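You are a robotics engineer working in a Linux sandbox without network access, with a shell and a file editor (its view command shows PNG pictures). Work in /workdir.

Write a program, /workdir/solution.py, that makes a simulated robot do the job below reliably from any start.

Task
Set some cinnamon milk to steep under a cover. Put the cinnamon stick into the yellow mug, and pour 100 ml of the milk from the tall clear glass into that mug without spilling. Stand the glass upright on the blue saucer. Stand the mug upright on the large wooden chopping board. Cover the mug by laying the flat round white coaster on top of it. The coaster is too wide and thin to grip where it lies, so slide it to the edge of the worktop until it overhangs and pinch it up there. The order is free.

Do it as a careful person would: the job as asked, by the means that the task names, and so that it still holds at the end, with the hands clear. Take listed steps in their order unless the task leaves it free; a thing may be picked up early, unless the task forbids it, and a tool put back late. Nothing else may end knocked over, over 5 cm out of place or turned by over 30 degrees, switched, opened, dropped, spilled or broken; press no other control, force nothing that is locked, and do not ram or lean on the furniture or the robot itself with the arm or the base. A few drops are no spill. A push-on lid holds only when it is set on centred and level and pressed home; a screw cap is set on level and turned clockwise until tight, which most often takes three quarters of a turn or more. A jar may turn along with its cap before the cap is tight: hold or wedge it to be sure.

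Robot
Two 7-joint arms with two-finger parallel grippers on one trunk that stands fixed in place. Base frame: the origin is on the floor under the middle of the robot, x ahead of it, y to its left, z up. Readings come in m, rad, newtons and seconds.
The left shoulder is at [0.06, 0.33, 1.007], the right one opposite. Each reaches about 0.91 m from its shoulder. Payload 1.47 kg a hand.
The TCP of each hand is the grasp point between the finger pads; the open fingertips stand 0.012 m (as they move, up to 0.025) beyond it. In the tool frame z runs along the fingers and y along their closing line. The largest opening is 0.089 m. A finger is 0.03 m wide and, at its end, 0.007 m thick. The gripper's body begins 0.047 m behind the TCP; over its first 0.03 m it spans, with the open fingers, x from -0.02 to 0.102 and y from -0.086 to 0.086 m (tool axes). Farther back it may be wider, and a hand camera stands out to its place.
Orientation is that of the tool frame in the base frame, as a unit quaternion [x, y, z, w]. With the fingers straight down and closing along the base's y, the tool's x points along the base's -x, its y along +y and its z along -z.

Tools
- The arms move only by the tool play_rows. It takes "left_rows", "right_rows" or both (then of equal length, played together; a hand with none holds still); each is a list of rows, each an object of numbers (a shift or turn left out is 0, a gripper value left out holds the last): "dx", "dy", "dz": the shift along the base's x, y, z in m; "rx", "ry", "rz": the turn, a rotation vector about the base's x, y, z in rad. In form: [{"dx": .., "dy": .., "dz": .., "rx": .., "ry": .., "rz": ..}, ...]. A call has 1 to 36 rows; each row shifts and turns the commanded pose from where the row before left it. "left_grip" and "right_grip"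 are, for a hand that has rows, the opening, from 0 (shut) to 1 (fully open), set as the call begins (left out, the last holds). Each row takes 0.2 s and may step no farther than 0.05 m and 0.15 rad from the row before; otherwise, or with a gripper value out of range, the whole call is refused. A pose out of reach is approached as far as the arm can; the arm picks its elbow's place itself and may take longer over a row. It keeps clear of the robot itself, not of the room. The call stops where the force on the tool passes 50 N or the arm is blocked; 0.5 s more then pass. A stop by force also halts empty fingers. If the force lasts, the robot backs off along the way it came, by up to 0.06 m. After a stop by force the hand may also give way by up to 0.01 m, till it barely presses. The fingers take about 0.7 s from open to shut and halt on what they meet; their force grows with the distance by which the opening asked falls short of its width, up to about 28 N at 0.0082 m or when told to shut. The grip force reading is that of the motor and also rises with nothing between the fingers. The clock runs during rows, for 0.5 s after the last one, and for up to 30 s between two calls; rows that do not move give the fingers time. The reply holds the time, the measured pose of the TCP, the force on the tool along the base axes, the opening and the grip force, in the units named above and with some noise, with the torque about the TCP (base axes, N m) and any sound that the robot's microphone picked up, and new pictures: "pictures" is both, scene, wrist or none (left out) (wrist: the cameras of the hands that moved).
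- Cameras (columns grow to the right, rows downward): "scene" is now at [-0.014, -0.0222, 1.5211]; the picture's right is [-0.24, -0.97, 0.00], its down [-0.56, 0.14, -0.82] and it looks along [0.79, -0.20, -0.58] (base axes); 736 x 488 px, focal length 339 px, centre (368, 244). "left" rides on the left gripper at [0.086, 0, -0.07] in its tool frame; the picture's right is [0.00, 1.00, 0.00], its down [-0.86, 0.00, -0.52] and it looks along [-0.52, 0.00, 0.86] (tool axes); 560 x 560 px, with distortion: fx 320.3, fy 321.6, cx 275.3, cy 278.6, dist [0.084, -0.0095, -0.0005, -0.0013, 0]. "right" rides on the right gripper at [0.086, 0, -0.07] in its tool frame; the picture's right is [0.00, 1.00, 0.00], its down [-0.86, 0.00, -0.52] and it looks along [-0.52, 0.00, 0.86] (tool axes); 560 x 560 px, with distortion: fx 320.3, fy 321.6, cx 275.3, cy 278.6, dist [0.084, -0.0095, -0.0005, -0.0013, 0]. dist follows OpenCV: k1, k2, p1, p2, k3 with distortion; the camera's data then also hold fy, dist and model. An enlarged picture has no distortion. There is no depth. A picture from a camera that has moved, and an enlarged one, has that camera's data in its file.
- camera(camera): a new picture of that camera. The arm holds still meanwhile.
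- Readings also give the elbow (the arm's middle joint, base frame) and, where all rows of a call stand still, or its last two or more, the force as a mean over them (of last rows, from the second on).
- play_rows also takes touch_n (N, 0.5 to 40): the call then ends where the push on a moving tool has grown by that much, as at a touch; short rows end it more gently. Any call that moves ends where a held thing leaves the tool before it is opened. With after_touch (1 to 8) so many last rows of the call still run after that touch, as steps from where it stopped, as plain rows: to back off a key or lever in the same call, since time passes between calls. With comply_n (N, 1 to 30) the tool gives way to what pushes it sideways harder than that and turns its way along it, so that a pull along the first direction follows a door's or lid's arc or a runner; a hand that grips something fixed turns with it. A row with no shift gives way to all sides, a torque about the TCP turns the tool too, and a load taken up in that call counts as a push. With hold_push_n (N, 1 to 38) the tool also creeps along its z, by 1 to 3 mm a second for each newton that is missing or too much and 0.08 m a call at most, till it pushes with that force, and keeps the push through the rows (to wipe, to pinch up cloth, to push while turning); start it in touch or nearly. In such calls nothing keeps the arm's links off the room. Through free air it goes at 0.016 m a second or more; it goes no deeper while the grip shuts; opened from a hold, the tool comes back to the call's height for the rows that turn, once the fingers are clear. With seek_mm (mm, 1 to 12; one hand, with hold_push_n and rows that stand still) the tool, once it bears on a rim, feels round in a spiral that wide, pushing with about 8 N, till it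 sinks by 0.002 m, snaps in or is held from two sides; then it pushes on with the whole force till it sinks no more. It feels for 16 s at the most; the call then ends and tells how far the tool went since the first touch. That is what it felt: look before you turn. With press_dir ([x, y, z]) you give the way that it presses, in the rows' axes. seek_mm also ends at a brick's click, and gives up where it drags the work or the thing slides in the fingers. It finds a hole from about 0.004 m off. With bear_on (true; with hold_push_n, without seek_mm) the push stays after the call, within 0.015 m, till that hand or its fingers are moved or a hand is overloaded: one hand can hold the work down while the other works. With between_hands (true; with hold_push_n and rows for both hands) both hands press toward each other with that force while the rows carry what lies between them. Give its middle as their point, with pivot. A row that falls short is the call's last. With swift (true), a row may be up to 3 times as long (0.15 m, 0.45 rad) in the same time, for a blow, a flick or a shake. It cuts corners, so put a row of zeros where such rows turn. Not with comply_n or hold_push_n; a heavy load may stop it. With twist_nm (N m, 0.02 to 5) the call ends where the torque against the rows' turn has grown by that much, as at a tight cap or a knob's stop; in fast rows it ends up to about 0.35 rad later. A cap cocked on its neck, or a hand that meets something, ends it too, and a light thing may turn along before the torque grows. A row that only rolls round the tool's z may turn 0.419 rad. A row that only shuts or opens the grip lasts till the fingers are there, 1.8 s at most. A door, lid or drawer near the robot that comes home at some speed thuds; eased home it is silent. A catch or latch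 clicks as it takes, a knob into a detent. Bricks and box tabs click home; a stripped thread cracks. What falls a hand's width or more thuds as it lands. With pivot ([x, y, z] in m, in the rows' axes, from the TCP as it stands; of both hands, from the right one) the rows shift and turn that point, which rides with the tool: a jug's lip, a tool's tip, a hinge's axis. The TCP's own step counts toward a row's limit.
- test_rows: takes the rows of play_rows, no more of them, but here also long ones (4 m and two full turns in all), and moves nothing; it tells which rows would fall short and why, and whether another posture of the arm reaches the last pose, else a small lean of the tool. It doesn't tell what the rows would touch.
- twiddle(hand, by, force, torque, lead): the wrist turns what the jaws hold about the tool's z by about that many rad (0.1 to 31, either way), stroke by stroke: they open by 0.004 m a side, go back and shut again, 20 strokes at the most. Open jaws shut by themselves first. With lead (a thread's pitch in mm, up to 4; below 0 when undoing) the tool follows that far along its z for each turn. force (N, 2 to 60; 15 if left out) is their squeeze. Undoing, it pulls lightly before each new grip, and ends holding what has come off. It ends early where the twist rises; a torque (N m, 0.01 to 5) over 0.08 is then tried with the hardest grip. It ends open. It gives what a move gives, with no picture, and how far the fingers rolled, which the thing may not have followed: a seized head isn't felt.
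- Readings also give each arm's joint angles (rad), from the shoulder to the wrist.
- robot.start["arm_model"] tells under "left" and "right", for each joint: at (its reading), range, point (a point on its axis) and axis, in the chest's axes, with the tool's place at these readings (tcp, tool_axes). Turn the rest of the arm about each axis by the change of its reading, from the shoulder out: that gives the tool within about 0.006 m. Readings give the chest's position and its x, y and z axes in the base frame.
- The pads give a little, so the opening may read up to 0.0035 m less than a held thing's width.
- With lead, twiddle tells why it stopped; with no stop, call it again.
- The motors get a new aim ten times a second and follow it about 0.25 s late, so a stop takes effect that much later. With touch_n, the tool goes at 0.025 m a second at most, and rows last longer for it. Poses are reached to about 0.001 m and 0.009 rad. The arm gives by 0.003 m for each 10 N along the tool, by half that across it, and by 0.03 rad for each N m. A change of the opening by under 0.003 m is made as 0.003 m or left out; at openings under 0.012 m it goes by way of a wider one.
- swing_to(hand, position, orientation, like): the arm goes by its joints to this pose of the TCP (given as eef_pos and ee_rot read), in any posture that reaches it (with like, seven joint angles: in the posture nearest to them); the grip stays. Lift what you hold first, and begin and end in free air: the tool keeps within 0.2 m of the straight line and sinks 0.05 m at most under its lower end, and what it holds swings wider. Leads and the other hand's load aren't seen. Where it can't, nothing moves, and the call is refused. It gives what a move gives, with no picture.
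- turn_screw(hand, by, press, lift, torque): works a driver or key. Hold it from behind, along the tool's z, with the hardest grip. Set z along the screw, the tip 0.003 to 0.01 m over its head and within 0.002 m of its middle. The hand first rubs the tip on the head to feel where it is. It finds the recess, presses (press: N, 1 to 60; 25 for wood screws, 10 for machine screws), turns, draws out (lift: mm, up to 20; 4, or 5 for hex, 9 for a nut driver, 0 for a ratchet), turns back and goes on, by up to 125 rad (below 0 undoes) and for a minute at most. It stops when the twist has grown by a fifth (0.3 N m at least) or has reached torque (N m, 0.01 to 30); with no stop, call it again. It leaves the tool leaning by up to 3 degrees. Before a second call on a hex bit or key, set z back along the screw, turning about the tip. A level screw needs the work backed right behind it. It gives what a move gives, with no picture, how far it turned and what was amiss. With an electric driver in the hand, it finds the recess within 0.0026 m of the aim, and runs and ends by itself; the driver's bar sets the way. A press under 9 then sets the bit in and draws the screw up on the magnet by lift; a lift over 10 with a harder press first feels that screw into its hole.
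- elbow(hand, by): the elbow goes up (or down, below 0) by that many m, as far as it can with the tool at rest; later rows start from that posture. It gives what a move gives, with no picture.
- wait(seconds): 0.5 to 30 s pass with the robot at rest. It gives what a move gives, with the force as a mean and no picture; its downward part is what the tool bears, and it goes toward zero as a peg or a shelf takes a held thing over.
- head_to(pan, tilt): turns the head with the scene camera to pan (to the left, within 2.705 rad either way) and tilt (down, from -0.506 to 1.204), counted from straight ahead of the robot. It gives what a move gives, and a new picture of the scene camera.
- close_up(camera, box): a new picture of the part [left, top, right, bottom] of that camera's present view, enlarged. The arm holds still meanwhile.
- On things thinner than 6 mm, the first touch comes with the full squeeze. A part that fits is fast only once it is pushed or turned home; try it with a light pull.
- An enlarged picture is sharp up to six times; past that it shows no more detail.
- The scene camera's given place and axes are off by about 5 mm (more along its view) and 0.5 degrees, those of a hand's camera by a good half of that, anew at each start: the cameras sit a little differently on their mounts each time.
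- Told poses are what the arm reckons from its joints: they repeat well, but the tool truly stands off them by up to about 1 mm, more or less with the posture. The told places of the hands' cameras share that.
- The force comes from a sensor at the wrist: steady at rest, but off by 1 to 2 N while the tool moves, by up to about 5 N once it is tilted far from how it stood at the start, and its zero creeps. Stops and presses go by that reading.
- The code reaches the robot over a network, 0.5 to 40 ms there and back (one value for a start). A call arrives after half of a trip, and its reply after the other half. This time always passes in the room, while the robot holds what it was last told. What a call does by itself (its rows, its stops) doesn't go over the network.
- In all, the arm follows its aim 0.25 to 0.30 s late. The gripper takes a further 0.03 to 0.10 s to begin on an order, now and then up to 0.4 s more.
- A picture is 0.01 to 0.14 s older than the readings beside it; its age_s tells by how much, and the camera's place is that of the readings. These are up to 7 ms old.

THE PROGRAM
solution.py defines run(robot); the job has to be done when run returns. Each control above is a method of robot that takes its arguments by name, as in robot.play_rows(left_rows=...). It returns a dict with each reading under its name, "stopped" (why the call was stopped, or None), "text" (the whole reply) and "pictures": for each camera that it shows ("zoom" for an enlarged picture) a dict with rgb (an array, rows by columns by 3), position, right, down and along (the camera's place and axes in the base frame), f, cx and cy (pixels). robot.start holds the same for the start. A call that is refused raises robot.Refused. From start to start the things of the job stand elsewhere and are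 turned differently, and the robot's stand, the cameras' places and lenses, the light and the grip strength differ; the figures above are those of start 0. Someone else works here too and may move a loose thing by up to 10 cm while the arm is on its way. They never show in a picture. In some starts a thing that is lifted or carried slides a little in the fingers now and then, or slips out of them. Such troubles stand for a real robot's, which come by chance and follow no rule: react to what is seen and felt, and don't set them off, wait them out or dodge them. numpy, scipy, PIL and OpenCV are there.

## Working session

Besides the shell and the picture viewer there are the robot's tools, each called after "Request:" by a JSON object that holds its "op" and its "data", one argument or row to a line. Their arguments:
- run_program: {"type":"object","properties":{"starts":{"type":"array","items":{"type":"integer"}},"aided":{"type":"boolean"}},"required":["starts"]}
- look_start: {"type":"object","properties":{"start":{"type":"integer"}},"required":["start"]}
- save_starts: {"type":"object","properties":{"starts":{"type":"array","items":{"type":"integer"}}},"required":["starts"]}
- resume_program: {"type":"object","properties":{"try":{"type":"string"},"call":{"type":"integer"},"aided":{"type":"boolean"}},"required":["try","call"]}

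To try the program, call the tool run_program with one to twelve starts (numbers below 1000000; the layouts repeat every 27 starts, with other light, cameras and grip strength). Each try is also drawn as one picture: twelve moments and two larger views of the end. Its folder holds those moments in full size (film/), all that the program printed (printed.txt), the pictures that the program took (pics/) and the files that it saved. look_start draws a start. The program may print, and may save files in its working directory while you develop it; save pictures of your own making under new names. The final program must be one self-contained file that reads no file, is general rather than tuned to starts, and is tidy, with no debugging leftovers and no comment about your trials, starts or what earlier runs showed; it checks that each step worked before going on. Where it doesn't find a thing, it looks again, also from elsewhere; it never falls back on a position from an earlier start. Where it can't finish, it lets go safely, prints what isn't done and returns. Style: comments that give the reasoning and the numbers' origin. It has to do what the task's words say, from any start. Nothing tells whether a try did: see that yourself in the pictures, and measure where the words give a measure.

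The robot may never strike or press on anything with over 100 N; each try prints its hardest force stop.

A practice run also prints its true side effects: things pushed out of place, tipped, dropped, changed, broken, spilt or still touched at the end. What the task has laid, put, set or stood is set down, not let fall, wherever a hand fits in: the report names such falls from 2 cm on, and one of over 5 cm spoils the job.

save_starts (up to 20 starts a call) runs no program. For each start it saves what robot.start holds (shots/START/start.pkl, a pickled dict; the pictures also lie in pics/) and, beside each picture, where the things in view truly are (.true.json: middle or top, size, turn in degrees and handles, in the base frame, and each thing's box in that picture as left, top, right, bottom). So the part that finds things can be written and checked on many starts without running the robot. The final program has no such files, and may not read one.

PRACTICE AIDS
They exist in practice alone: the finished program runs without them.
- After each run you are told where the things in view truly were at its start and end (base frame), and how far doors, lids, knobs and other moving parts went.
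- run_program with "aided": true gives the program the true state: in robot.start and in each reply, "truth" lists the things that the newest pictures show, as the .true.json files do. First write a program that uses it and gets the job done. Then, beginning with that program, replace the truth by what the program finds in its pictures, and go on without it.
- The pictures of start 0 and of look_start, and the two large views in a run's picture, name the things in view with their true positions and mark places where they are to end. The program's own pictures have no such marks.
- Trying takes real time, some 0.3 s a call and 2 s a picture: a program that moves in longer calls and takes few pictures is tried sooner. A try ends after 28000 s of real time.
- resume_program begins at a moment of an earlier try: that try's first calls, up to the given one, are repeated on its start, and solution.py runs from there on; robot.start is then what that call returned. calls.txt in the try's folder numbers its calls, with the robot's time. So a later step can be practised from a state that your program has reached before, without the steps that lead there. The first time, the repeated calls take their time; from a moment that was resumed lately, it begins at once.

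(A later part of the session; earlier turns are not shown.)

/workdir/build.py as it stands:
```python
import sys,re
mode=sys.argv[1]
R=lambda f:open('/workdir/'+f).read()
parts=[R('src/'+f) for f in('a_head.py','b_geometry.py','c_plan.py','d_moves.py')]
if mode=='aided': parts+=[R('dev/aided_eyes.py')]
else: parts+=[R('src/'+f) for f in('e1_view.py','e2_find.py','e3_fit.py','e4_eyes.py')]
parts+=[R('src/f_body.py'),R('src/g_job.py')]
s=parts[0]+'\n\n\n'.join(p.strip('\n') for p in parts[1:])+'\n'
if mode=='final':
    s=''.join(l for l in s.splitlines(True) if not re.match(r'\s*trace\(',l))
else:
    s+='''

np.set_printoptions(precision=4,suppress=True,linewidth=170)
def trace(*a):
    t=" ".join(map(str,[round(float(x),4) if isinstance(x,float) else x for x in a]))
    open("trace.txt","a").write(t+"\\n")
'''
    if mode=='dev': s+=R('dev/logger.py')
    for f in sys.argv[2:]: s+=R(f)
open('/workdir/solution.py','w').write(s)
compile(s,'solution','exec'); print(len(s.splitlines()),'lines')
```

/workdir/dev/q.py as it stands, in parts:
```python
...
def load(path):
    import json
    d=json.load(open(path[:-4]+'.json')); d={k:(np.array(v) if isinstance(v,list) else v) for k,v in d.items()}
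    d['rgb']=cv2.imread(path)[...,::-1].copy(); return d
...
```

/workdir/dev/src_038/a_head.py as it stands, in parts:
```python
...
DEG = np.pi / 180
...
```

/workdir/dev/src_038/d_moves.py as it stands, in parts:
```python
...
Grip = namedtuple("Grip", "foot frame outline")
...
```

Request:
{"op": "run_program", "data": {
  "starts": [148,143,151,152,153,154,155,156,157,158,159,160],
  "aided": true
}}

```text
start 148: the program ran to its end; ended at 362 s after 177 calls; force stops 0; side effects: none; picture: runs/039_start148/film.png
truly, at the start (base frame, m): cinnamon stick middle [0.681, 0.236, 0.915], turned -73.0 degrees; yellow mug middle [0.779, 0.2, 0.956], turned 0.0 degrees; tall glass middle [0.715, 0.612, 0.98], turned -10.0 degrees; saucer middle [0.536, 0.549, 0.919], turned -63.0 degrees; large chopping board top [0.715, -0.085, 0.928], turned 0.0 degrees; coaster middle [0.56, 0.182, 0.913], turned -74.0 degrees
truly, at the end (base frame, m): yellow mug middle [0.63, -0.029, 0.974], turned -18.0 degrees; tall glass middle [0.538, 0.542, 0.986], turned -73.0 degrees; saucer middle [0.536, 0.549, 0.919], turned -63.0 degrees; coaster middle [0.611, -0.019, 1.024], turned -100.0 degrees
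truly, parts that move: island top drawer slides from 0 (shut) to 430 (open) mm: 0 at the start, 0 to 0 on the way, 0 at the end; island cupboard door turns from 0 (shut) to 105 (open) degrees: 0 at the start, 0 to 0 on the way, 0 at the end
Done: 106 ml of milk steep under the coaster.

start 143: the program ran to its end; ended at 401 s after 179 calls; force stops 0; side effects: none; picture: runs/039_start143/film.png
truly, at the start (base frame, m): cinnamon stick middle [0.689, 0.166, 0.915], turned 107.0 degrees; yellow mug middle [0.713, 0.329, 0.956], turned 87.0 degrees; tall glass middle [0.709, 0.621, 0.98], turned -25.0 degrees; saucer middle [0.547, 0.577, 0.919], turned 136.0 degrees; large chopping board top [0.715, -0.085, 0.928], turned 0.0 degrees; coaster middle [0.582, 0.248, 0.913], turned -96.0 degrees
truly, at the end (base frame, m): yellow mug middle [0.619, -0.015, 0.974], turned 87.0 degrees; tall glass middle [0.55, 0.577, 0.986], turned 48.0 degrees; saucer middle [0.547, 0.577, 0.919], turned 136.0 degrees; large chopping board top [0.715, -0.085, 0.928], turned 0.0 degrees; coaster middle [0.614, -0.033, 1.024], turned -118.0 degrees
truly, parts that move: island top drawer slides from 0 (shut) to 430 (open) mm: 0 at the start, 0 to 0 on the way, 0 at the end; island cupboard door turns from 0 (shut) to 105 (open) degrees: 0 at the start, 0 to 0 on the way, 0 at the end
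Done: 107 ml of milk steep under the coaster.

start 151: the program ran to its end; ended at 385 s after 187 calls; force stops 0; side effects: none; picture: runs/039_start151/film.png
truly, at the start (base frame, m): cinnamon stick middle [0.736, 0.354, 0.915], turned 6.0 degrees; yellow mug middle [0.779, 0.25, 0.956], turned 0.0 degrees; tall glass middle [0.596, 0.473, 0.98], turned 102.0 degrees; saucer middle [0.676, 0.643, 0.919], turned -163.0 degrees; large chopping board top [0.715, -0.035, 0.928], turned 0.0 degrees; coaster middle [0.539, 0.23, 0.913], turned 15.0 degrees
truly, at the end (base frame, m): yellow mug middle [0.627, -0.001, 0.974], turned -48.0 degrees; tall glass middle [0.678, 0.645, 0.986], turned 107.0 degrees; saucer middle [0.676, 0.643, 0.919], turned -163.0 degrees; coaster middle [0.615, 0.012, 1.024], turned -4.0 degrees
truly, parts that move: island top drawer slides from 0 (shut) to 430 (open) mm: 0 at the start, 0 to 0 on the way, 0 at the end; island cupboard door turns from 0 (shut) to 105 (open) degrees: 0 at the start, 0 to 0 on the way, 0 at the end
Done: 104 ml of milk steep under the coaster.

start 152: the program ran to its end; ended at 384 s after 188 calls; force stops 0; side effects: none; picture: runs/039_start152/film.png
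truly, at the start (base frame, m): cinnamon stick middle [0.549, 0.416, 0.915], turned 147.0 degrees; yellow mug middle [0.763, 0.338, 0.956], turned 45.0 degrees; tall glass middle [0.52, 0.665, 0.98], turned 120.0 degrees; saucer middle [0.39, 0.377, 0.919], turned -45.0 degrees; large chopping board top [0.919, 0.092, 0.928], turned 45.0 degrees; coaster middle [0.596, 0.21, 0.913], turned -73.0 degrees
truly, at the end (base frame, m): yellow mug middle [0.829, 0.059, 0.974], turned 0.0 degrees; tall glass middle [0.39, 0.377, 0.986], turned 70.0 degrees; saucer middle [0.39, 0.377, 0.919], turned -46.0 degrees; large chopping board top [0.919, 0.092, 0.928], turned 45.0 degrees; coaster middle [0.813, 0.059, 1.024], turned -102.0 degrees
truly, parts that move: island cupboard door turns from 0 (shut) to 105 (open) degrees: 0 at the start, 0 to 0 on the way, 0 at the end
Done: 106 ml of milk steep under the coaster.

start 153: the program ran to its end; ended at 447 s after 231 calls; force stops 0; side effects: none; picture: runs/039_start153/film.png
truly, at the start (base frame, m): cinnamon stick middle [0.724, -0.02, 0.915], turned -152.0 degrees; yellow mug middle [0.73, -0.331, 0.956], turned -81.0 degrees; tall glass middle [0.713, -0.16, 0.98], turned 20.0 degrees; saucer middle [0.56, -0.009, 0.919], turned 117.0 degrees; large chopping board top [0.715, -0.585, 0.928], turned 0.0 degrees; coaster middle [0.582, -0.274, 0.913], turned 6.0 degrees
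truly, at the end (base frame, m): yellow mug middle [0.649, -0.595, 0.974], turned -114.0 degrees; tall glass middle [0.56, -0.006, 0.986], turned 50.0 degrees; saucer middle [0.56, -0.009, 0.919], turned 117.0 degrees; large chopping board top [0.715, -0.585, 0.928], turned 0.0 degrees; coaster middle [0.656, -0.576, 1.024], turned -32.0 degrees
truly, parts that move: island top drawer slides from 0 (shut) to 430 (open) mm: 0 at the start, 0 to 0 on the way, 0 at the end
Trouble: the glass has slid in the fingers.
Done: 108 ml of milk steep under the coaster.

start 154: the program ran to its end; ended at 381 s after 189 calls; force stops 0; side effects: none; picture: runs/039_start154/film.png
truly, at the start (base frame, m): cinnamon stick middle [0.677, 0.446, 0.915], turned -91.0 degrees; yellow mug middle [0.726, 0.274, 0.956], turned -103.0 degrees; tall glass middle [0.617, 0.465, 0.98], turned -112.0 degrees; saucer middle [0.614, 0.627, 0.919], turned -109.0 degrees; large chopping board top [0.715, -0.035, 0.928], turned 0.0 degrees; coaster middle [0.553, 0.232, 0.913], turned -152.0 degrees
truly, at the end (base frame, m): yellow mug middle [0.601, 0.018, 0.974], turned 175.0 degrees; tall glass middle [0.616, 0.626, 0.986], turned -121.0 degrees; saucer middle [0.614, 0.627, 0.919], turned -109.0 degrees; coaster middle [0.617, 0.019, 1.024], turned 148.0 degrees
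truly, parts that move: island top drawer slides from 0 (shut) to 430 (open) mm: 0 at the start, 0 to 0 on the way, 0 at the end; island cupboard door turns from 0 (shut) to 105 (open) degrees: 0 at the start, 0 to 0 on the way, 0 at the end
Done: 102 ml of milk steep under the coaster.

start 155: the program ran to its end; ended at 348 s after 165 calls; force stops 0; side effects: none; picture: runs/039_start155/film.png
truly, at the start (base frame, m): cinnamon stick middle [0.56, 0.326, 0.915], turned -172.0 degrees; yellow mug middle [0.779, 0.2, 0.956], turned 0.0 degrees; tall glass middle [0.696, 0.549, 0.98], turned -180.0 degrees; saucer middle [0.555, 0.484, 0.919], turned -51.0 degrees; large chopping board top [0.715, -0.085, 0.928], turned 0.0 degrees; coaster middle [0.613, 0.187, 0.913], turned -144.0 degrees
truly, at the end (base frame, m): yellow mug middle [0.632, -0.033, 0.974], turned -18.0 degrees; tall glass middle [0.555, 0.481, 0.986], turned 119.0 degrees; saucer middle [0.555, 0.484, 0.919], turned -51.0 degrees; large chopping board top [0.715, -0.085, 0.928], turned 0.0 degrees; coaster middle [0.614, -0.026, 1.024], turned -155.0 degrees
truly, parts that move: island top drawer slides from 0 (shut) to 430 (open) mm: 0 at the start, 0 to 0 on the way, 0 at the end; island cupboard door turns from 0 (shut) to 105 (open) degrees: 0 at the start, 0 to 0 on the way, 0 at the end
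Done: 101 ml of milk steep under the coaster.

start 156: the program ran to its end; ended at 389 s after 190 calls; force stops 0; side effects: none; picture: runs/039_start156/film.png
truly, at the start (base frame, m): cinnamon stick middle [0.535, -0.081, 0.915], turned -32.0 degrees; yellow mug middle [0.779, -0.3, 0.956], turned 0.0 degrees; tall glass middle [0.631, -0.097, 0.98], turned -19.0 degrees; saucer middle [0.701, 0.116, 0.919], turned 94.0 degrees; coaster middle [0.601, -0.281, 0.913], turned -120.0 degrees
truly, at the end (base frame, m): yellow mug middle [0.675, -0.586, 0.974], turned 0.0 degrees; tall glass middle [0.7, 0.111, 0.986], turned -12.0 degrees; saucer middle [0.701, 0.116, 0.919], turned 94.0 degrees; large chopping board top [0.715, -0.585, 0.928], turned 0.0 degrees; coaster middle [0.656, -0.583, 1.024], turned -164.0 degrees
truly, parts that move: island top drawer slides from 0 (shut) to 430 (open) mm: 0 at the start, 0 to 0 on the way, 0 at the end
Done: 104 ml of milk steep under the coaster.

start 157: the program ran to its end; ended at 409 s after 197 calls; force stops 0; side effects: none; picture: runs/039_start157/film.png
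truly, at the start (base frame, m): cinnamon stick middle [0.507, 0.486, 0.915], turned -163.0 degrees; yellow mug middle [0.779, 0.25, 0.956], turned 0.0 degrees; tall glass middle [0.661, 0.624, 0.98], turned -150.0 degrees; saucer middle [0.675, 0.48, 0.919], turned -156.0 degrees; large chopping board top [0.715, -0.035, 0.928], turned 0.0 degrees; coaster middle [0.566, 0.226, 0.913], turned -71.0 degrees
truly, at the end (base frame, m): yellow mug middle [0.633, 0.004, 0.974], turned -33.0 degrees; tall glass middle [0.671, 0.485, 0.986], turned 170.0 degrees; saucer middle [0.675, 0.48, 0.919], turned -155.0 degrees; coaster middle [0.614, 0.017, 1.024], turned -90.0 degrees
truly, parts that move: island top drawer slides from 0 (shut) to 430 (open) mm: 0 at the start, 0 to 0 on the way, 0 at the end; island cupboard door turns from 0 (shut) to 105 (open) degrees: 0 at the start, 0 to 0 on the way, 0 at the end
Done: 107 ml of milk steep under the coaster.

start 158: the program ran to its end; ended at 382 s after 177 calls; force stops 0; side effects: none; picture: runs/039_start158/film.png
truly, at the start (base frame, m): cinnamon stick middle [0.662, -0.195, 0.915], turned 4.0 degrees; yellow mug middle [0.779, -0.3, 0.956], turned 0.0 degrees; tall glass middle [0.565, 0.0, 0.98], turned 101.0 degrees; saucer middle [0.631, 0.138, 0.919], turned -149.0 degrees; coaster middle [0.526, -0.297, 0.913], turned -174.0 degrees
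truly, at the end (base frame, m): yellow mug middle [0.671, -0.594, 0.974], turned -35.0 degrees; tall glass middle [0.63, 0.136, 0.986], turned 102.0 degrees; saucer middle [0.631, 0.138, 0.919], turned -149.0 degrees; large chopping board top [0.715, -0.585, 0.928], turned 0.0 degrees; coaster middle [0.657, -0.579, 1.024], turned 141.0 degrees
truly, parts that move: island top drawer slides from 0 (shut) to 430 (open) mm: 0 at the start, 0 to 0 on the way, 0 at the end
Done: 100 ml of milk steep under the coaster.

start 159: the program ran to its end; ended at 390 s after 190 calls; force stops 0; side effects: none; picture: runs/039_start159/film.png
truly, at the start (base frame, m): cinnamon stick middle [0.566, 0.253, 0.915], turned 2.0 degrees; yellow mug middle [0.711, 0.154, 0.956], turned 88.0 degrees; tall glass middle [0.733, 0.456, 0.98], turned 118.0 degrees; saucer middle [0.557, 0.421, 0.919], turned -131.0 degrees; large chopping board top [0.715, -0.135, 0.928], turned 0.0 degrees; coaster middle [0.557, 0.139, 0.913], turned -10.0 degrees
truly, at the end (base frame, m): yellow mug middle [0.622, -0.064, 0.974], turned 52.0 degrees; tall glass middle [0.558, 0.417, 0.986], turned 96.0 degrees; saucer middle [0.557, 0.421, 0.919], turned -131.0 degrees; coaster middle [0.606, -0.074, 1.024], turned -26.0 degrees
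truly, parts that move: island top drawer slides from 0 (shut) to 430 (open) mm: 0 at the start, 0 to 0 on the way, 0 at the end; island cupboard door turns from 0 (shut) to 105 (open) degrees: 0 at the start, 0 to 0 on the way, 0 at the end
Done: 98 ml of milk steep under the coaster.

start 160: the program ran to its end; ended at 441 s after 227 calls; force stops 0; side effects: none; picture: runs/039_start160/film.png
truly, at the start (base frame, m): cinnamon stick middle [0.609, 0.313, 0.915], turned 140.0 degrees; yellow mug middle [0.779, 0.2, 0.956], turned 0.0 degrees; tall glass middle [0.718, 0.375, 0.98], turned -118.0 degrees; saucer middle [0.642, 0.522, 0.919], turned 117.0 degrees; large chopping board top [0.715, -0.085, 0.928], turned 0.0 degrees; coaster middle [0.545, 0.197, 0.913], turned 90.0 degrees
truly, at the end (base frame, m): yellow mug middle [0.632, -0.038, 0.974], turned -5.0 degrees; tall glass middle [0.642, 0.524, 0.986], turned -126.0 degrees; saucer middle [0.642, 0.522, 0.919], turned 117.0 degrees; coaster middle [0.611, -0.032, 1.024], turned 62.0 degrees
truly, parts that move: island top drawer slides from 0 (shut) to 430 (open) mm: 0 at the start, 0 to 0 on the way, 0 at the end; island cupboard door turns from 0 (shut) to 105 (open) degrees: 0 at the start, 0 to 0 on the way, 0 at the end
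Trouble: the mug has slid in the fingers.
Done: 111 ml of milk steep under the coaster.
```

```bash
cd /workdir/dev; cat x_spill.py; grep -v "^  sight\|^PIC\|^shift\|^begin" ../runs/039_start160/trace.txt | sed -n '/STEP pour/,/STEP slide/p' | cut -c1-200; grep -l -i "spil" ../runs/*/*.txt | head
```

```text
# experiment: pour beside the mug, so that the report tells the true dose
_tipped=Moves.tipped
def _beside(s,choice,tilt):
    mug=s.scene.things['mug']; s.scene.things['mug']=mug._replace(foot=mug.foot+s.scene.leftward*0.11*np.sign((s.scene.things['board'].foot-mug.foot)@s.scene.leftward))
    try: return _tipped(s,choice,tilt)
    finally: s.scene.things['mug']=mug
_spots=Moves.board_spots
def _fake(s):
    b=s.scene.things['board'].foot; side=np.sign((s.scene.things['glass'].foot-b)@s.scene.leftward)
    return b+UP*BOARD_HEIGHT+s.scene.leftward*side*0.1-s.scene.inward*0.08
def _tip2(s,choice,tilt):
    mug=s.scene.things['mug']; s.scene.things['mug']=mug._replace(foot=_fake(s))
    try: return _tipped(s,choice,tilt)
    finally: s.scene.things['mug']=mug
Moves.tipped=_tip2
def run(robot):
    j=Job(robot); _job.append(j)
    for k in range(3):
        try:
            j.clear_hands(); j.survey(); j.moved=lambda *a:False
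            if j.scene.filled is None or j.scene.milk==j.scene.filled: j.pour_milk()
            break
        except Trouble as t: print(t)
    print('filled',j.scene.filled,'left',j.scene.milk,'dose',j.scene.filled and j.scene.filled-j.scene.milk)
STEP pour_milk 196.8
gauge 152.8305 0.6314
grip glass 0.0592 27.4
  seat glass 0.7048 [ 0.0032 -0.0009  0.0005] 0.0
  seat glass 0.65 [ 0.     -0.      0.0001] 0.0
convey glass False 236.7 [0.1, -0.8, -4.0] 28.2
  seat glass 0.725 [-0.      0.0001 -0.    ] 0.0
  seat glass 0.7202 [-0.     -0.      0.0001] 0.0
tilt 76.7256 76.6518
tilt 78.2256 78.5894 keep 52.8305 slant -28.0
  seat glass 0.7559 [-0.0002  0.     -0.    ] 0.0
  seat glass 0.7375 [-0.  0. -0.] 0.0
convey glass False 286.7 [0.0, -0.4, -2.6] 27.8
  seat glass 0.625 [ 0.  0. -0.] 0.0
convey glass False 294.0 [0.0, -0.5, -2.6] 27.5
  seat glass 0.6814 [-0.  0. -0.] 0.0
stood glass [0.0002 0.0007 0.0018] [0.4, 0.0, 0.0]
gauge 41.4974 0.7701
STEP slide_coaster 305.8
```

```bash
cd /workdir; cp dev/src_038/g_job.py src/g_job.py; python build.py dev dev/x_spill.py
```

```text
2432 lines
```

Request:
{"op": "run_program", "data": {
  "starts": [160,143,148,136,142,145,153,109,121,128,157,124],
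  "aided": true
}}

```text
start 160: the program ran to its end; ended at 145 s after 65 calls; force stops 0; side effects: spilled 93 ml or g; something was spilt; picture: runs/040_start160/film.png
truly, at the start (base frame, m): cinnamon stick middle [0.609, 0.313, 0.915], turned 140.0 degrees; yellow mug middle [0.779, 0.2, 0.956], turned 0.0 degrees; tall glass middle [0.718, 0.375, 0.98], turned -118.0 degrees; saucer middle [0.642, 0.522, 0.919], turned 117.0 degrees; large chopping board top [0.715, -0.085, 0.928], turned 0.0 degrees; coaster middle [0.545, 0.197, 0.913], turned 90.0 degrees
truly, at the end (base frame, m): cinnamon stick middle [0.609, 0.313, 0.915], turned 140.0 degrees; yellow mug middle [0.779, 0.2, 0.956], turned 0.0 degrees; tall glass middle [0.642, 0.522, 0.986], turned -105.0 degrees; saucer middle [0.642, 0.522, 0.919], turned 117.0 degrees; large chopping board top [0.715, -0.085, 0.928], turned 0.0 degrees; coaster middle [0.545, 0.197, 0.913], turned 90.0 degrees
truly, parts that move: island top drawer slides from 0 (shut) to 430 (open) mm: 0 at the start, 0 to 0 on the way, 0 at the end
filled 150.49052815775474 left 55.18177619317242 dose 95.30875196458231

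start 143: the program ran to its end; ended at 182 s after 71 calls; force stops 0; side effects: spilled 102 ml or g; something was spilt; picture: runs/040_start143/film.png
truly, at the start (base frame, m): cinnamon stick middle [0.689, 0.166, 0.915], turned 107.0 degrees; yellow mug middle [0.713, 0.329, 0.956], turned 87.0 degrees; tall glass middle [0.709, 0.621, 0.98], turned -25.0 degrees; saucer middle [0.547, 0.577, 0.919], turned 136.0 degrees; large chopping board top [0.715, -0.085, 0.928], turned 0.0 degrees; coaster middle [0.582, 0.248, 0.913], turned -96.0 degrees
truly, at the end (base frame, m): cinnamon stick middle [0.689, 0.166, 0.915], turned 107.0 degrees; yellow mug middle [0.713, 0.329, 0.956], turned 87.0 degrees; tall glass middle [0.55, 0.578, 0.986], turned -16.0 degrees; saucer middle [0.547, 0.577, 0.919], turned 136.0 degrees; large chopping board top [0.715, -0.085, 0.928], turned 0.0 degrees; coaster middle [0.582, 0.248, 0.913], turned -96.0 degrees
truly, parts that move: island top drawer slides from 0 (shut) to 430 (open) mm: 0 at the start, 0 to 0 on the way, 0 at the end
filled 176.5344560982906 left 72.88070373019188 dose 103.65375236809872

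start 148: the program ran to its end; ended at 158 s after 68 calls; force stops 0; side effects: spilled 101 ml or g; something was spilt; picture: runs/040_start148/film.png
truly, at the start (base frame, m): cinnamon stick middle [0.681, 0.236, 0.915], turned -73.0 degrees; yellow mug middle [0.779, 0.2, 0.956], turned 0.0 degrees; tall glass middle [0.715, 0.612, 0.98], turned -10.0 degrees; saucer middle [0.536, 0.549, 0.919], turned -63.0 degrees; large chopping board top [0.715, -0.085, 0.928], turned 0.0 degrees; coaster middle [0.56, 0.182, 0.913], turned -74.0 degrees
truly, at the end (base frame, m): cinnamon stick middle [0.681, 0.236, 0.915], turned -73.0 degrees; yellow mug middle [0.779, 0.2, 0.956], turned 0.0 degrees; tall glass middle [0.536, 0.548, 0.986], turned 0.0 degrees; saucer middle [0.536, 0.549, 0.919], turned -63.0 degrees; large chopping board top [0.715, -0.085, 0.928], turned 0.0 degrees; coaster middle [0.56, 0.182, 0.913], turned -74.0 degrees
truly, parts that move: island top drawer slides from 0 (shut) to 430 (open) mm: 0 at the start, 0 to 0 on the way, 0 at the end
filled 184.2303832893334 left 79.2790945064684 dose 104.95128878286499

start 136: the program ran to its end; ended at 153 s after 67 calls; force stops 0; side effects: spilled 90 ml or g; something was spilt; picture: runs/040_start136/film.png
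truly, at the start (base frame, m): cinnamon stick middle [0.564, 0.344, 0.915], turned 24.0 degrees; yellow mug middle [0.732, 0.154, 0.956], turned 84.0 degrees; tall glass middle [0.712, 0.396, 0.98], turned 106.0 degrees; saucer middle [0.544, 0.568, 0.919], turned -177.0 degrees; large chopping board top [0.715, -0.085, 0.928], turned 0.0 degrees; coaster middle [0.59, 0.194, 0.913], turned -78.0 degrees; large chopping board middle [0.715, -0.085, 0.919], turned 0.0 degrees
truly, at the end (base frame, m): cinnamon stick middle [0.564, 0.344, 0.915], turned 24.0 degrees; yellow mug middle [0.732, 0.154, 0.956], turned 84.0 degrees; tall glass middle [0.546, 0.566, 0.986], turned 138.0 degrees; saucer middle [0.544, 0.568, 0.919], turned -177.0 degrees; large chopping board top [0.715, -0.085, 0.928], turned 0.0 degrees; coaster middle [0.59, 0.194, 0.913], turned -78.0 degrees
truly, parts that move: island top drawer slides from 0 (shut) to 430 (open) mm: 0 at the start, 0 to 0 on the way, 0 at the end
filled 143.47312417387622 left 51.56073795311973 dose 91.91238622075649

start 142: the program ran to its end; ended at 152 s after 68 calls; force stops 0; side effects: spilled 95 ml or g; something was spilt; picture: runs/040_start142/film.png
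truly, at the start (base frame, m): cinnamon stick middle [0.503, 0.344, 0.915], turned -55.0 degrees; yellow mug middle [0.779, 0.2, 0.956], turned 0.0 degrees; tall glass middle [0.737, 0.464, 0.98], turned 88.0 degrees; saucer middle [0.58, 0.502, 0.919], turned 3.0 degrees; large chopping board top [0.715, -0.085, 0.928], turned 0.0 degrees; coaster middle [0.554, 0.184, 0.913], turned 144.0 degrees
truly, at the end (base frame, m): cinnamon stick middle [0.503, 0.344, 0.915], turned -55.0 degrees; yellow mug middle [0.779, 0.2, 0.956], turned 0.0 degrees; tall glass middle [0.58, 0.502, 0.986], turned 106.0 degrees; saucer middle [0.58, 0.502, 0.919], turned 3.0 degrees; large chopping board top [0.715, -0.085, 0.928], turned 0.0 degrees; coaster middle [0.554, 0.184, 0.913], turned 144.0 degrees
truly, parts that move: island top drawer slides from 0 (shut) to 430 (open) mm: 0 at the start, 0 to 0 on the way, 0 at the end
filled 164.73382643188063 left 66.85608161834999 dose 97.87774481353064

start 145: the program ran to its end; ended at 141 s after 75 calls; force stops 0; side effects: none; picture: runs/040_start145/film.png
truly, at the start (base frame, m): cinnamon stick middle [0.635, 0.372, 0.915], turned 96.0 degrees; yellow mug middle [0.763, 0.338, 0.956], turned 45.0 degrees; tall glass middle [0.559, 0.665, 0.98], turned -82.0 degrees; saucer middle [0.323, 0.462, 0.919], turned -65.0 degrees; large chopping board top [0.919, 0.092, 0.928], turned 45.0 degrees; coaster middle [0.614, 0.185, 0.913], turned 49.0 degrees
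truly, at the end (base frame, m): cinnamon stick middle [0.635, 0.372, 0.915], turned 96.0 degrees; yellow mug middle [0.763, 0.338, 0.956], turned 45.0 degrees; tall glass middle [0.715, 0.042, 0.998], turned -144.0 degrees; saucer middle [0.323, 0.462, 0.919], turned -65.0 degrees; large chopping board top [0.919, 0.092, 0.928], turned 45.0 degrees; coaster middle [0.614, 0.185, 0.913], turned 49.0 degrees; large chopping board middle [0.919, 0.092, 0.919], turned 45.0 degrees
truly, parts that move: island top drawer slides from 0 (shut) to 430 (open) mm: 0 at the start, 0 to 0 on the way, 0 at the end
the glass has slid in the fingers
filled 174.64579244743575 left 170.58275740714598 dose 4.063035040289776

start 153: the program ran to its end; ended at 177 s after 102 calls; force stops 0; side effects: none; picture: runs/040_start153/film.png
truly, at the start (base frame, m): cinnamon stick middle [0.724, -0.02, 0.915], turned -152.0 degrees; yellow mug middle [0.73, -0.331, 0.956], turned -81.0 degrees; tall glass middle [0.713, -0.16, 0.98], turned 20.0 degrees; saucer middle [0.56, -0.009, 0.919], turned 117.0 degrees; large chopping board top [0.715, -0.585, 0.928], turned 0.0 degrees; coaster middle [0.582, -0.274, 0.913], turned 6.0 degrees
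truly, at the end (base frame, m): cinnamon stick middle [0.724, -0.02, 0.915], turned -152.0 degrees; yellow mug middle [0.73, -0.331, 0.956], turned -81.0 degrees; tall glass middle [0.542, -0.465, 0.998], turned -23.0 degrees; saucer middle [0.56, -0.009, 0.919], turned 117.0 degrees; large chopping board top [0.715, -0.585, 0.928], turned 0.0 degrees; coaster middle [0.582, -0.274, 0.913], turned 6.0 degrees
the glass has slid in the fingers
filled 147.1907089307675 left 143.3133556413922 dose 3.877353289375293

start 109: the program ran to its end; ended at 149 s after 67 calls; force stops 0; side effects: spilled 100 ml or g; something was spilt; picture: runs/040_start109/film.png
truly, at the start (base frame, m): cinnamon stick middle [0.564, 0.344, 0.915], turned 24.0 degrees; yellow mug middle [0.732, 0.154, 0.956], turned 84.0 degrees; tall glass middle [0.712, 0.396, 0.98], turned 106.0 degrees; saucer middle [0.544, 0.568, 0.919], turned -177.0 degrees; large chopping board top [0.715, -0.085, 0.928], turned 0.0 degrees; coaster middle [0.59, 0.194, 0.913], turned -78.0 degrees; large chopping board middle [0.715, -0.085, 0.919], turned 0.0 degrees
truly, at the end (base frame, m): cinnamon stick middle [0.564, 0.344, 0.915], turned 24.0 degrees; yellow mug middle [0.732, 0.154, 0.956], turned 84.0 degrees; tall glass middle [0.545, 0.566, 0.986], turned 138.0 degrees; saucer middle [0.544, 0.568, 0.919], turned -177.0 degrees; large chopping board top [0.715, -0.085, 0.928], turned 0.0 degrees; coaster middle [0.59, 0.194, 0.913], turned -78.0 degrees
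truly, parts that move: island top drawer slides from 0 (shut) to 430 (open) mm: 0 at the start, 0 to 0 on the way, 0 at the end
filled 172.82298757861938 left 70.0848436574039 dose 102.73814392121548

start 121: the program ran to its end; ended at 157 s after 68 calls; force stops 0; side effects: spilled 93 ml or g; something was spilt; picture: runs/040_start121/film.png
truly, at the start (base frame, m): cinnamon stick middle [0.681, 0.236, 0.915], turned -73.0 degrees; yellow mug middle [0.779, 0.2, 0.956], turned 0.0 degrees; tall glass middle [0.715, 0.612, 0.98], turned -10.0 degrees; saucer middle [0.536, 0.549, 0.919], turned -63.0 degrees; large chopping board top [0.715, -0.085, 0.928], turned 0.0 degrees; coaster middle [0.56, 0.182, 0.913], turned -74.0 degrees
truly, at the end (base frame, m): cinnamon stick middle [0.681, 0.236, 0.915], turned -73.0 degrees; yellow mug middle [0.779, 0.2, 0.956], turned 0.0 degrees; tall glass middle [0.537, 0.553, 0.986], turned 0.0 degrees; saucer middle [0.536, 0.549, 0.919], turned -63.0 degrees; large chopping board top [0.715, -0.085, 0.928], turned 0.0 degrees; coaster middle [0.56, 0.182, 0.913], turned -74.0 degrees
truly, parts that move: island top drawer slides from 0 (shut) to 430 (open) mm: 0 at the start, 0 to 0 on the way, 0 at the end
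filled 151.51142117223196 left 58.70405148015465 dose 92.80736969207732

start 128: the program ran to its end; ended at 154 s after 66 calls; force stops 0; side effects: spilled 103 ml or g; something was spilt; picture: runs/040_start128/film.png
truly, at the start (base frame, m): cinnamon stick middle [0.56, 0.326, 0.915], turned -172.0 degrees; yellow mug middle [0.779, 0.2, 0.956], turned 0.0 degrees; tall glass middle [0.696, 0.549, 0.98], turned -180.0 degrees; saucer middle [0.555, 0.484, 0.919], turned -51.0 degrees; large chopping board top [0.715, -0.085, 0.928], turned 0.0 degrees; coaster middle [0.613, 0.187, 0.913], turned -144.0 degrees
truly, at the end (base frame, m): cinnamon stick middle [0.56, 0.326, 0.915], turned -172.0 degrees; yellow mug middle [0.779, 0.2, 0.956], turned 0.0 degrees; tall glass middle [0.555, 0.48, 0.986], turned -172.0 degrees; saucer middle [0.555, 0.484, 0.919], turned -51.0 degrees; large chopping board top [0.715, -0.085, 0.928], turned 0.0 degrees; coaster middle [0.613, 0.187, 0.913], turned -144.0 degrees
truly, parts that move: island top drawer slides from 0 (shut) to 430 (open) mm: 0 at the start, 0 to 0 on the way, 0 at the end
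filled 179.35877074765207 left 75.23871720769934 dose 104.12005353995274

start 157: the program ran to its end; ended at 161 s after 70 calls; force stops 0; side effects: spilled 101 ml or g; something was spilt; picture: runs/040_start157/film.png
truly, at the start (base frame, m): cinnamon stick middle [0.507, 0.486, 0.915], turned -163.0 degrees; yellow mug middle [0.779, 0.25, 0.956], turned 0.0 degrees; tall glass middle [0.661, 0.624, 0.98], turned -150.0 degrees; saucer middle [0.675, 0.48, 0.919], turned -156.0 degrees; large chopping board top [0.715, -0.035, 0.928], turned 0.0 degrees; coaster middle [0.566, 0.226, 0.913], turned -71.0 degrees
truly, at the end (base frame, m): cinnamon stick middle [0.507, 0.486, 0.915], turned -163.0 degrees; yellow mug middle [0.779, 0.25, 0.956], turned 0.0 degrees; tall glass middle [0.679, 0.476, 0.986], turned -165.0 degrees; saucer middle [0.675, 0.48, 0.919], turned -156.0 degrees; large chopping board top [0.715, -0.035, 0.928], turned 0.0 degrees; coaster middle [0.566, 0.226, 0.913], turned -71.0 degrees
truly, parts that move: island top drawer slides from 0 (shut) to 430 (open) mm: 0 at the start, 0 to 0 on the way, 0 at the end
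filled 144.17096920273957 left 40.5437772253715 dose 103.62719197736807

start 124: the program ran to its end; ended at 162 s after 76 calls; force stops 0; side effects: spilled 93 ml or g; something was spilt; picture: runs/040_start124/film.png
truly, at the start (base frame, m): cinnamon stick middle [0.736, 0.354, 0.915], turned 6.0 degrees; yellow mug middle [0.779, 0.25, 0.956], turned 0.0 degrees; tall glass middle [0.596, 0.473, 0.98], turned 102.0 degrees; saucer middle [0.676, 0.643, 0.919], turned -163.0 degrees; large chopping board top [0.715, -0.035, 0.928], turned 0.0 degrees; coaster middle [0.539, 0.23, 0.913], turned 15.0 degrees
truly, at the end (base frame, m): cinnamon stick middle [0.736, 0.354, 0.915], turned 6.0 degrees; yellow mug middle [0.779, 0.25, 0.956], turned 0.0 degrees; tall glass middle [0.676, 0.639, 0.986], turned 107.0 degrees; saucer middle [0.676, 0.643, 0.919], turned -163.0 degrees; large chopping board top [0.715, -0.035, 0.928], turned 0.0 degrees; coaster middle [0.539, 0.23, 0.913], turned 15.0 degrees
truly, parts that move: island top drawer slides from 0 (shut) to 430 (open) mm: 0 at the start, 0 to 0 on the way, 0 at the end
filled 140.62623720418406 left 43.699703416812035 dose 96.92653378737202
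```

```bash
cd /workdir/dev; cat > t77.py <<'E'
import numpy as np
a=np.load('/tmp/k.npy'); k=(a[:,4]<0.001)&np.isfinite(a[:,8]); a=a[k]; y=a[:,0]-6*a[:,1]; print(len(y),y.std())
for nm,phi in (('pour',a[:,8]-a[:,7]),('jaws',a[:,8])):
  res=[]
  for n in range(1,41):
    X=np.c_[np.ones(len(y)),np.cos(np.radians(n*phi)),np.sin(np.radians(n*phi))]; c=np.linalg.lstsq(X,y,rcond=None)[0]; res.append(((y-X@c).std().round(2),n,c.round(1)))
  print(nm,sorted(res,key=lambda r:r[0])[:4])
res=[]
for n in range(1,41):
    phi=a[:,8]; w=a[:,9]*1000; X=np.c_[np.ones(len(y)),np.cos(np.radians(n*phi)),np.sin(np.radians(n*phi))]; c=np.linalg.lstsq(X,w,rcond=None)[0]; res.append(((w-X@c).std().round(2),n,c.round(1)))
print('width',w.std(),sorted(res,key=lambda r:r[0])[:4])
E
python t77.py
```

```text
62 3.21609190421551
pour [(np.float64(3.09), 32, array([0.7, 1.2, 0.7])), (np.float64(3.1), 20, array([0.6, 1.2, 0.5])), (np.float64(3.11), 2, array([ 0.9, -1.4, -0. ])), (np.float64(3.11), 36, array([ 0.6, -0.8,  0.8]))]
jaws [(np.float64(3.07), 7, array([ 0.8, -1.1, -0.9])), (np.float64(3.07), 31, array([0.8, 0.7, 1.2])), (np.float64(3.11), 32, array([ 0.7, -1.2,  0.1])), (np.float64(3.12), 10, array([ 0.4,  0. , -1.2]))]
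width 0.833856928814248 [(np.float64(0.25), 10, array([58.4, -1.2, -0.2])), (np.float64(0.75), 34, array([58.5,  0.3,  0.4])), (np.float64(0.77), 5, array([58.3, -0.1, -0.5])), (np.float64(0.77), 28, array([58.6, -0.1,  0.4]))]
```

```bash
cd /workdir/dev; export OMP_NUM_THREADS=1; cat > t78.py <<'E'
exec(open('t40.py').read().split("if __name__")[0])
D=pickle.load(open('/tmp/k1.pkl','rb'))+pickle.load(open('/tmp/k2.pkl','rb'))
rows=[]
for d in D:
    if np.linalg.norm(d['slid'])>0.001: continue
    row=[d['keep']-d['V1']-6*(d['act']-d['end'])]
    for key in('r0','r','r2','r3'):
        r=d[key]; g=Grip(*d['r']['grip']); told=np.arccos(min(1,(r['poses'][r['cam']][1]@g.frame)[2,2]))/DEG
        t=[t for t in r['truth'] if t['name']=='tall glass']
        row.append(t[0]['tilt']-told if t else np.nan)
    rows.append(row+[d['V0'],d['keep']]); print(d['r']['id'],np.round(rows[-1],2))
a=np.array(rows); a=a[np.isfinite(a).all(1)]; print(a.mean(0),a.std(0)); print(np.corrcoef(a.T)[0])
X=np.c_[np.ones(len(a)),(a[:,2]+a[:,3])/2]; c=np.linalg.lstsq(X,a[:,0],rcond=None)[0]; print(c,(a[:,0]-X@c).std())
E
python t78.py
```

```text
032_11:31 [  0.51  -0.16  -0.21   0.8    0.87 141.35  41.35]
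032_13:30 [ -0.87   0.61  -0.45   0.77   0.8  129.48  29.48]
032_14:31 [ -5.41  -0.11  -0.78  -0.15   0.93 136.25  36.25]
032_15:33 [  3.58  -0.22   0.21  -0.24   0.64 171.2   71.2 ]
032_16:32 [  5.35   0.84   0.82  -0.09  -0.19 180.17  80.17]
032_17:30 [ -0.23  -0.21  -0.3   -0.11  -0.13 167.77  67.77]
032_6:40 [  0.81  -0.23  -0.08  -0.3   -0.15 146.58  46.58]
033_0:39 [  1.21  -0.12  -0.07  -0.17   0.53 155.75  55.75]
033_2:35 [ -0.29  -0.26  -0.11   0.8   -0.37 132.8   32.8 ]
033_20:30 [  2.91  -0.24   0.25   0.67  -0.28 150.33  50.33]
033_21:39 [ -0.95  -0.17   0.36  -0.13  -0.24 128.99  28.99]
033_22:32 [ -2.83   0.61  -0.15   0.64  -0.18 132.46  32.46]
033_23:55 [  7.94   0.73   0.45   0.59   0.82 144.15  44.15]
033_25:30 [ -0.63  -0.27  -0.19  -0.27  -0.09 131.2   31.2 ]
033_26:59 [  6.41   0.33  -0.42  -0.25  -0.42 185.48  84.24]
033_3:30 [  0.53  -0.2   -0.01  -0.26  -0.35 141.95  41.95]
033_4:45 [ 3.77  0.61 -0.57 -0.45 -0.17 64.44 48.91]
034_109:31 [  6.54  -0.13   0.65  -0.16  -0.27 174.31  74.31]
034_110:47 [  0.87  -0.07  -0.13   0.83   0.83 101.4   76.45]
034_111:77 [ 2.46 -0.2  -0.14  0.71 -0.29 83.42 67.06]
034_112:59 [ -2.06  -0.22  -0.41   0.75  -0.42 116.93  86.46]
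034_113:34 [  2.28  -0.12  -0.5    0.82   0.88 170.25  70.25]
034_115:35 [ -2.03  -0.1    0.26   0.75  -0.07 161.38  61.38]
034_116:31 [ -2.2    0.8   -0.25  -0.2    0.77 147.11  47.11]
034_118:35 [  3.39   0.53   0.08  -0.44   0.7  166.28  66.28]
034_120:34 [ -3.55  -0.19  -0.41   0.82   0.81 170.49  70.49]
034_126:78 [-0.33  0.88 -0.27  0.7   0.84 50.58 31.24]
034_127:32 [  1.12  -0.55   0.27  -0.17  -0.27 181.81  81.81]
036_114:87 [ 5.55  0.88  0.2   0.79  0.73 87.22 78.78]
036_116:31 [ -0.67   0.85  -0.38  -0.45   0.82 146.87  46.87]
036_117:51 [ -1.25   0.63  -0.39   0.61   0.83 152.09  52.09]
036_119:46 [  0.63   0.49  -0.23  -0.32   0.83 141.71  41.71]
036_121:32 [ -2.25   0.78  -0.54  -0.3    0.7  152.22  52.22]
036_122:59 [  4.23   0.84   0.02   0.55   0.65 186.48  86.48]
036_123:37 [ -1.86   0.56   0.27  -0.1   -0.1  164.71  64.71]
036_124:34 [ -2.93  -0.2    0.42  -0.42  -0.05 139.6   39.6 ]
036_125:79 [  0.64   0.94  -0.43   0.76   0.89 153.42  54.63]
036_128:32 [ -1.86   0.79  -0.22   0.72   0.69 179.91  79.91]
036_129:38 [  4.04  -0.06   0.09  -0.1   -0.21 181.74  81.74]
037_125:85 [ 1.91 -0.14 -0.6   0.05  1.76 65.46 54.62]
037_131:47 [-0.12  0.76 -0.56 -0.65  0.84 57.44 41.51]
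037_133:31 [  3.11   0.6   -0.03  -0.55   2.67 160.12  60.12]
037_135:62 [ -2.19  -0.08  -0.17  -0.33  -0.34 180.84  81.62]
037_136:36 [ -7.36  -0.29  -0.05  -0.13   0.8  142.78  42.78]
037_136:54 [-1.33 -0.08 -0.36 -0.73  0.66 50.34 42.78]
037_137:57 [  4.51  -0.11   0.02  -0.56   0.7  145.79  44.93]
037_138:32 [ -0.81   0.94  -0.8   -0.89   0.69 149.95  49.95]
037_139:47 [-3.2  -0.14 -0.55  0.04 -0.2  50.02 36.5 ]
037_140:31 [  0.67   0.52   0.19  -0.23   0.56 163.19  63.19]
037_141:41 [  1.49  -0.16   0.08   0.03  -0.11 154.44  54.44]
038_129:35 [ -0.86   0.77   0.06  -0.06   0.92 181.12  81.12]
038_137:32 [  3.96  -0.1    0.31  -0.58   0.86 144.84  44.84]
038_138:69 [ -0.04   0.45   0.21   0.09  -0.46 149.87  50.07]
038_142:32 [ -2.9   -0.04   0.44   0.26   0.65 164.12  64.12]
038_143:31 [  6.37   0.75   0.2    0.8    0.76 177.    77.  ]
038_144:33 [ -2.04   0.75   0.03  -1.15   1.73 181.14  81.14]
038_145:31 [ -4.85   0.8    0.45  -0.73   1.63 173.91  73.91]
038_146:55 [  3.4   -0.26   0.26  -0.2   -0.41 161.64  61.64]
038_147:47 [-1.06  0.76  0.51  0.08 -0.31 51.05 43.7 ]
038_148:31 [  7.01  -0.29  -0.27  -0.3    0.66 184.32  84.32]
038_149:31 [  3.25  -0.04   0.35  -0.26  -0.35 161.01  61.01]
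038_150:34 [  2.69  -0.16   0.02  -0.15  -0.02 148.87  48.87]
[  0.7123   0.2241  -0.0572   0.0302   0.4028 142.7345  57.7316] [ 3.2161  0.4558  0.3555  0.5202  0.65   37.9018 17.0458]
[ 1.      0.0192  0.2894  0.0431 -0.0878  0.1588  0.3279]
[0.7407 2.1067] 3.149410730765457
```

```bash
cd /workdir; ls; wc -l src/*; cat build.py; ls runs | tail -20
```

```text
build.py
dev
pics
runs
shots
solution.py
src
start0
v
    48 src/a_head.py
   114 src/b_geometry.py
   231 src/c_plan.py
   523 src/d_moves.py
   117 src/e1_view.py
   236 src/e2_find.py
   171 src/e3_fit.py
   255 src/e4_eyes.py
   104 src/f_body.py
   573 src/g_job.py
  2372 total
import sys,re
mode=sys.argv[1]
R=lambda f:open('/workdir/'+f).read()
parts=[R('src/'+f) for f in('a_head.py','b_geometry.py','c_plan.py','d_moves.py')]
if mode=='aided': parts+=[R('dev/aided_eyes.py')]
else: parts+=[R('src/'+f) for f in('e1_view.py','e2_find.py','e3_fit.py','e4_eyes.py')]
parts+=[R('src/f_body.py'),R('src/g_job.py')]
s=parts[0]+'\n\n\n'.join(p.strip('\n') for p in parts[1:])+'\n'
if mode=='final':
    s=''.join(l for l in s.splitlines(True) if not re.match(r'\s*trace\(',l))
else:
    s+='''

np.set_printoptions(precision=4,suppress=True,linewidth=170)
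def trace(*a):
    t=" ".join(map(str,[round(float(x),4) if isinstance(x,float) else x for x in a]))
    open("trace.txt","a").write(t+"\\n")
'''
    if mode=='dev': s+=R('dev/logger.py')
    for f in sys.argv[2:]: s+=R(f)
open('/workdir/solution.py','w').write(s)
compile(s,'solution','exec'); print(len(s.splitlines()),'lines')
039_start153
039_start154
039_start155
039_start156
039_start157
039_start158
039_start159
039_start160
040_start109
040_start121
040_start124
040_start128
040_start136
040_start142
040_start143
040_start145
040_start148
040_start153
040_start157
040_start160
```

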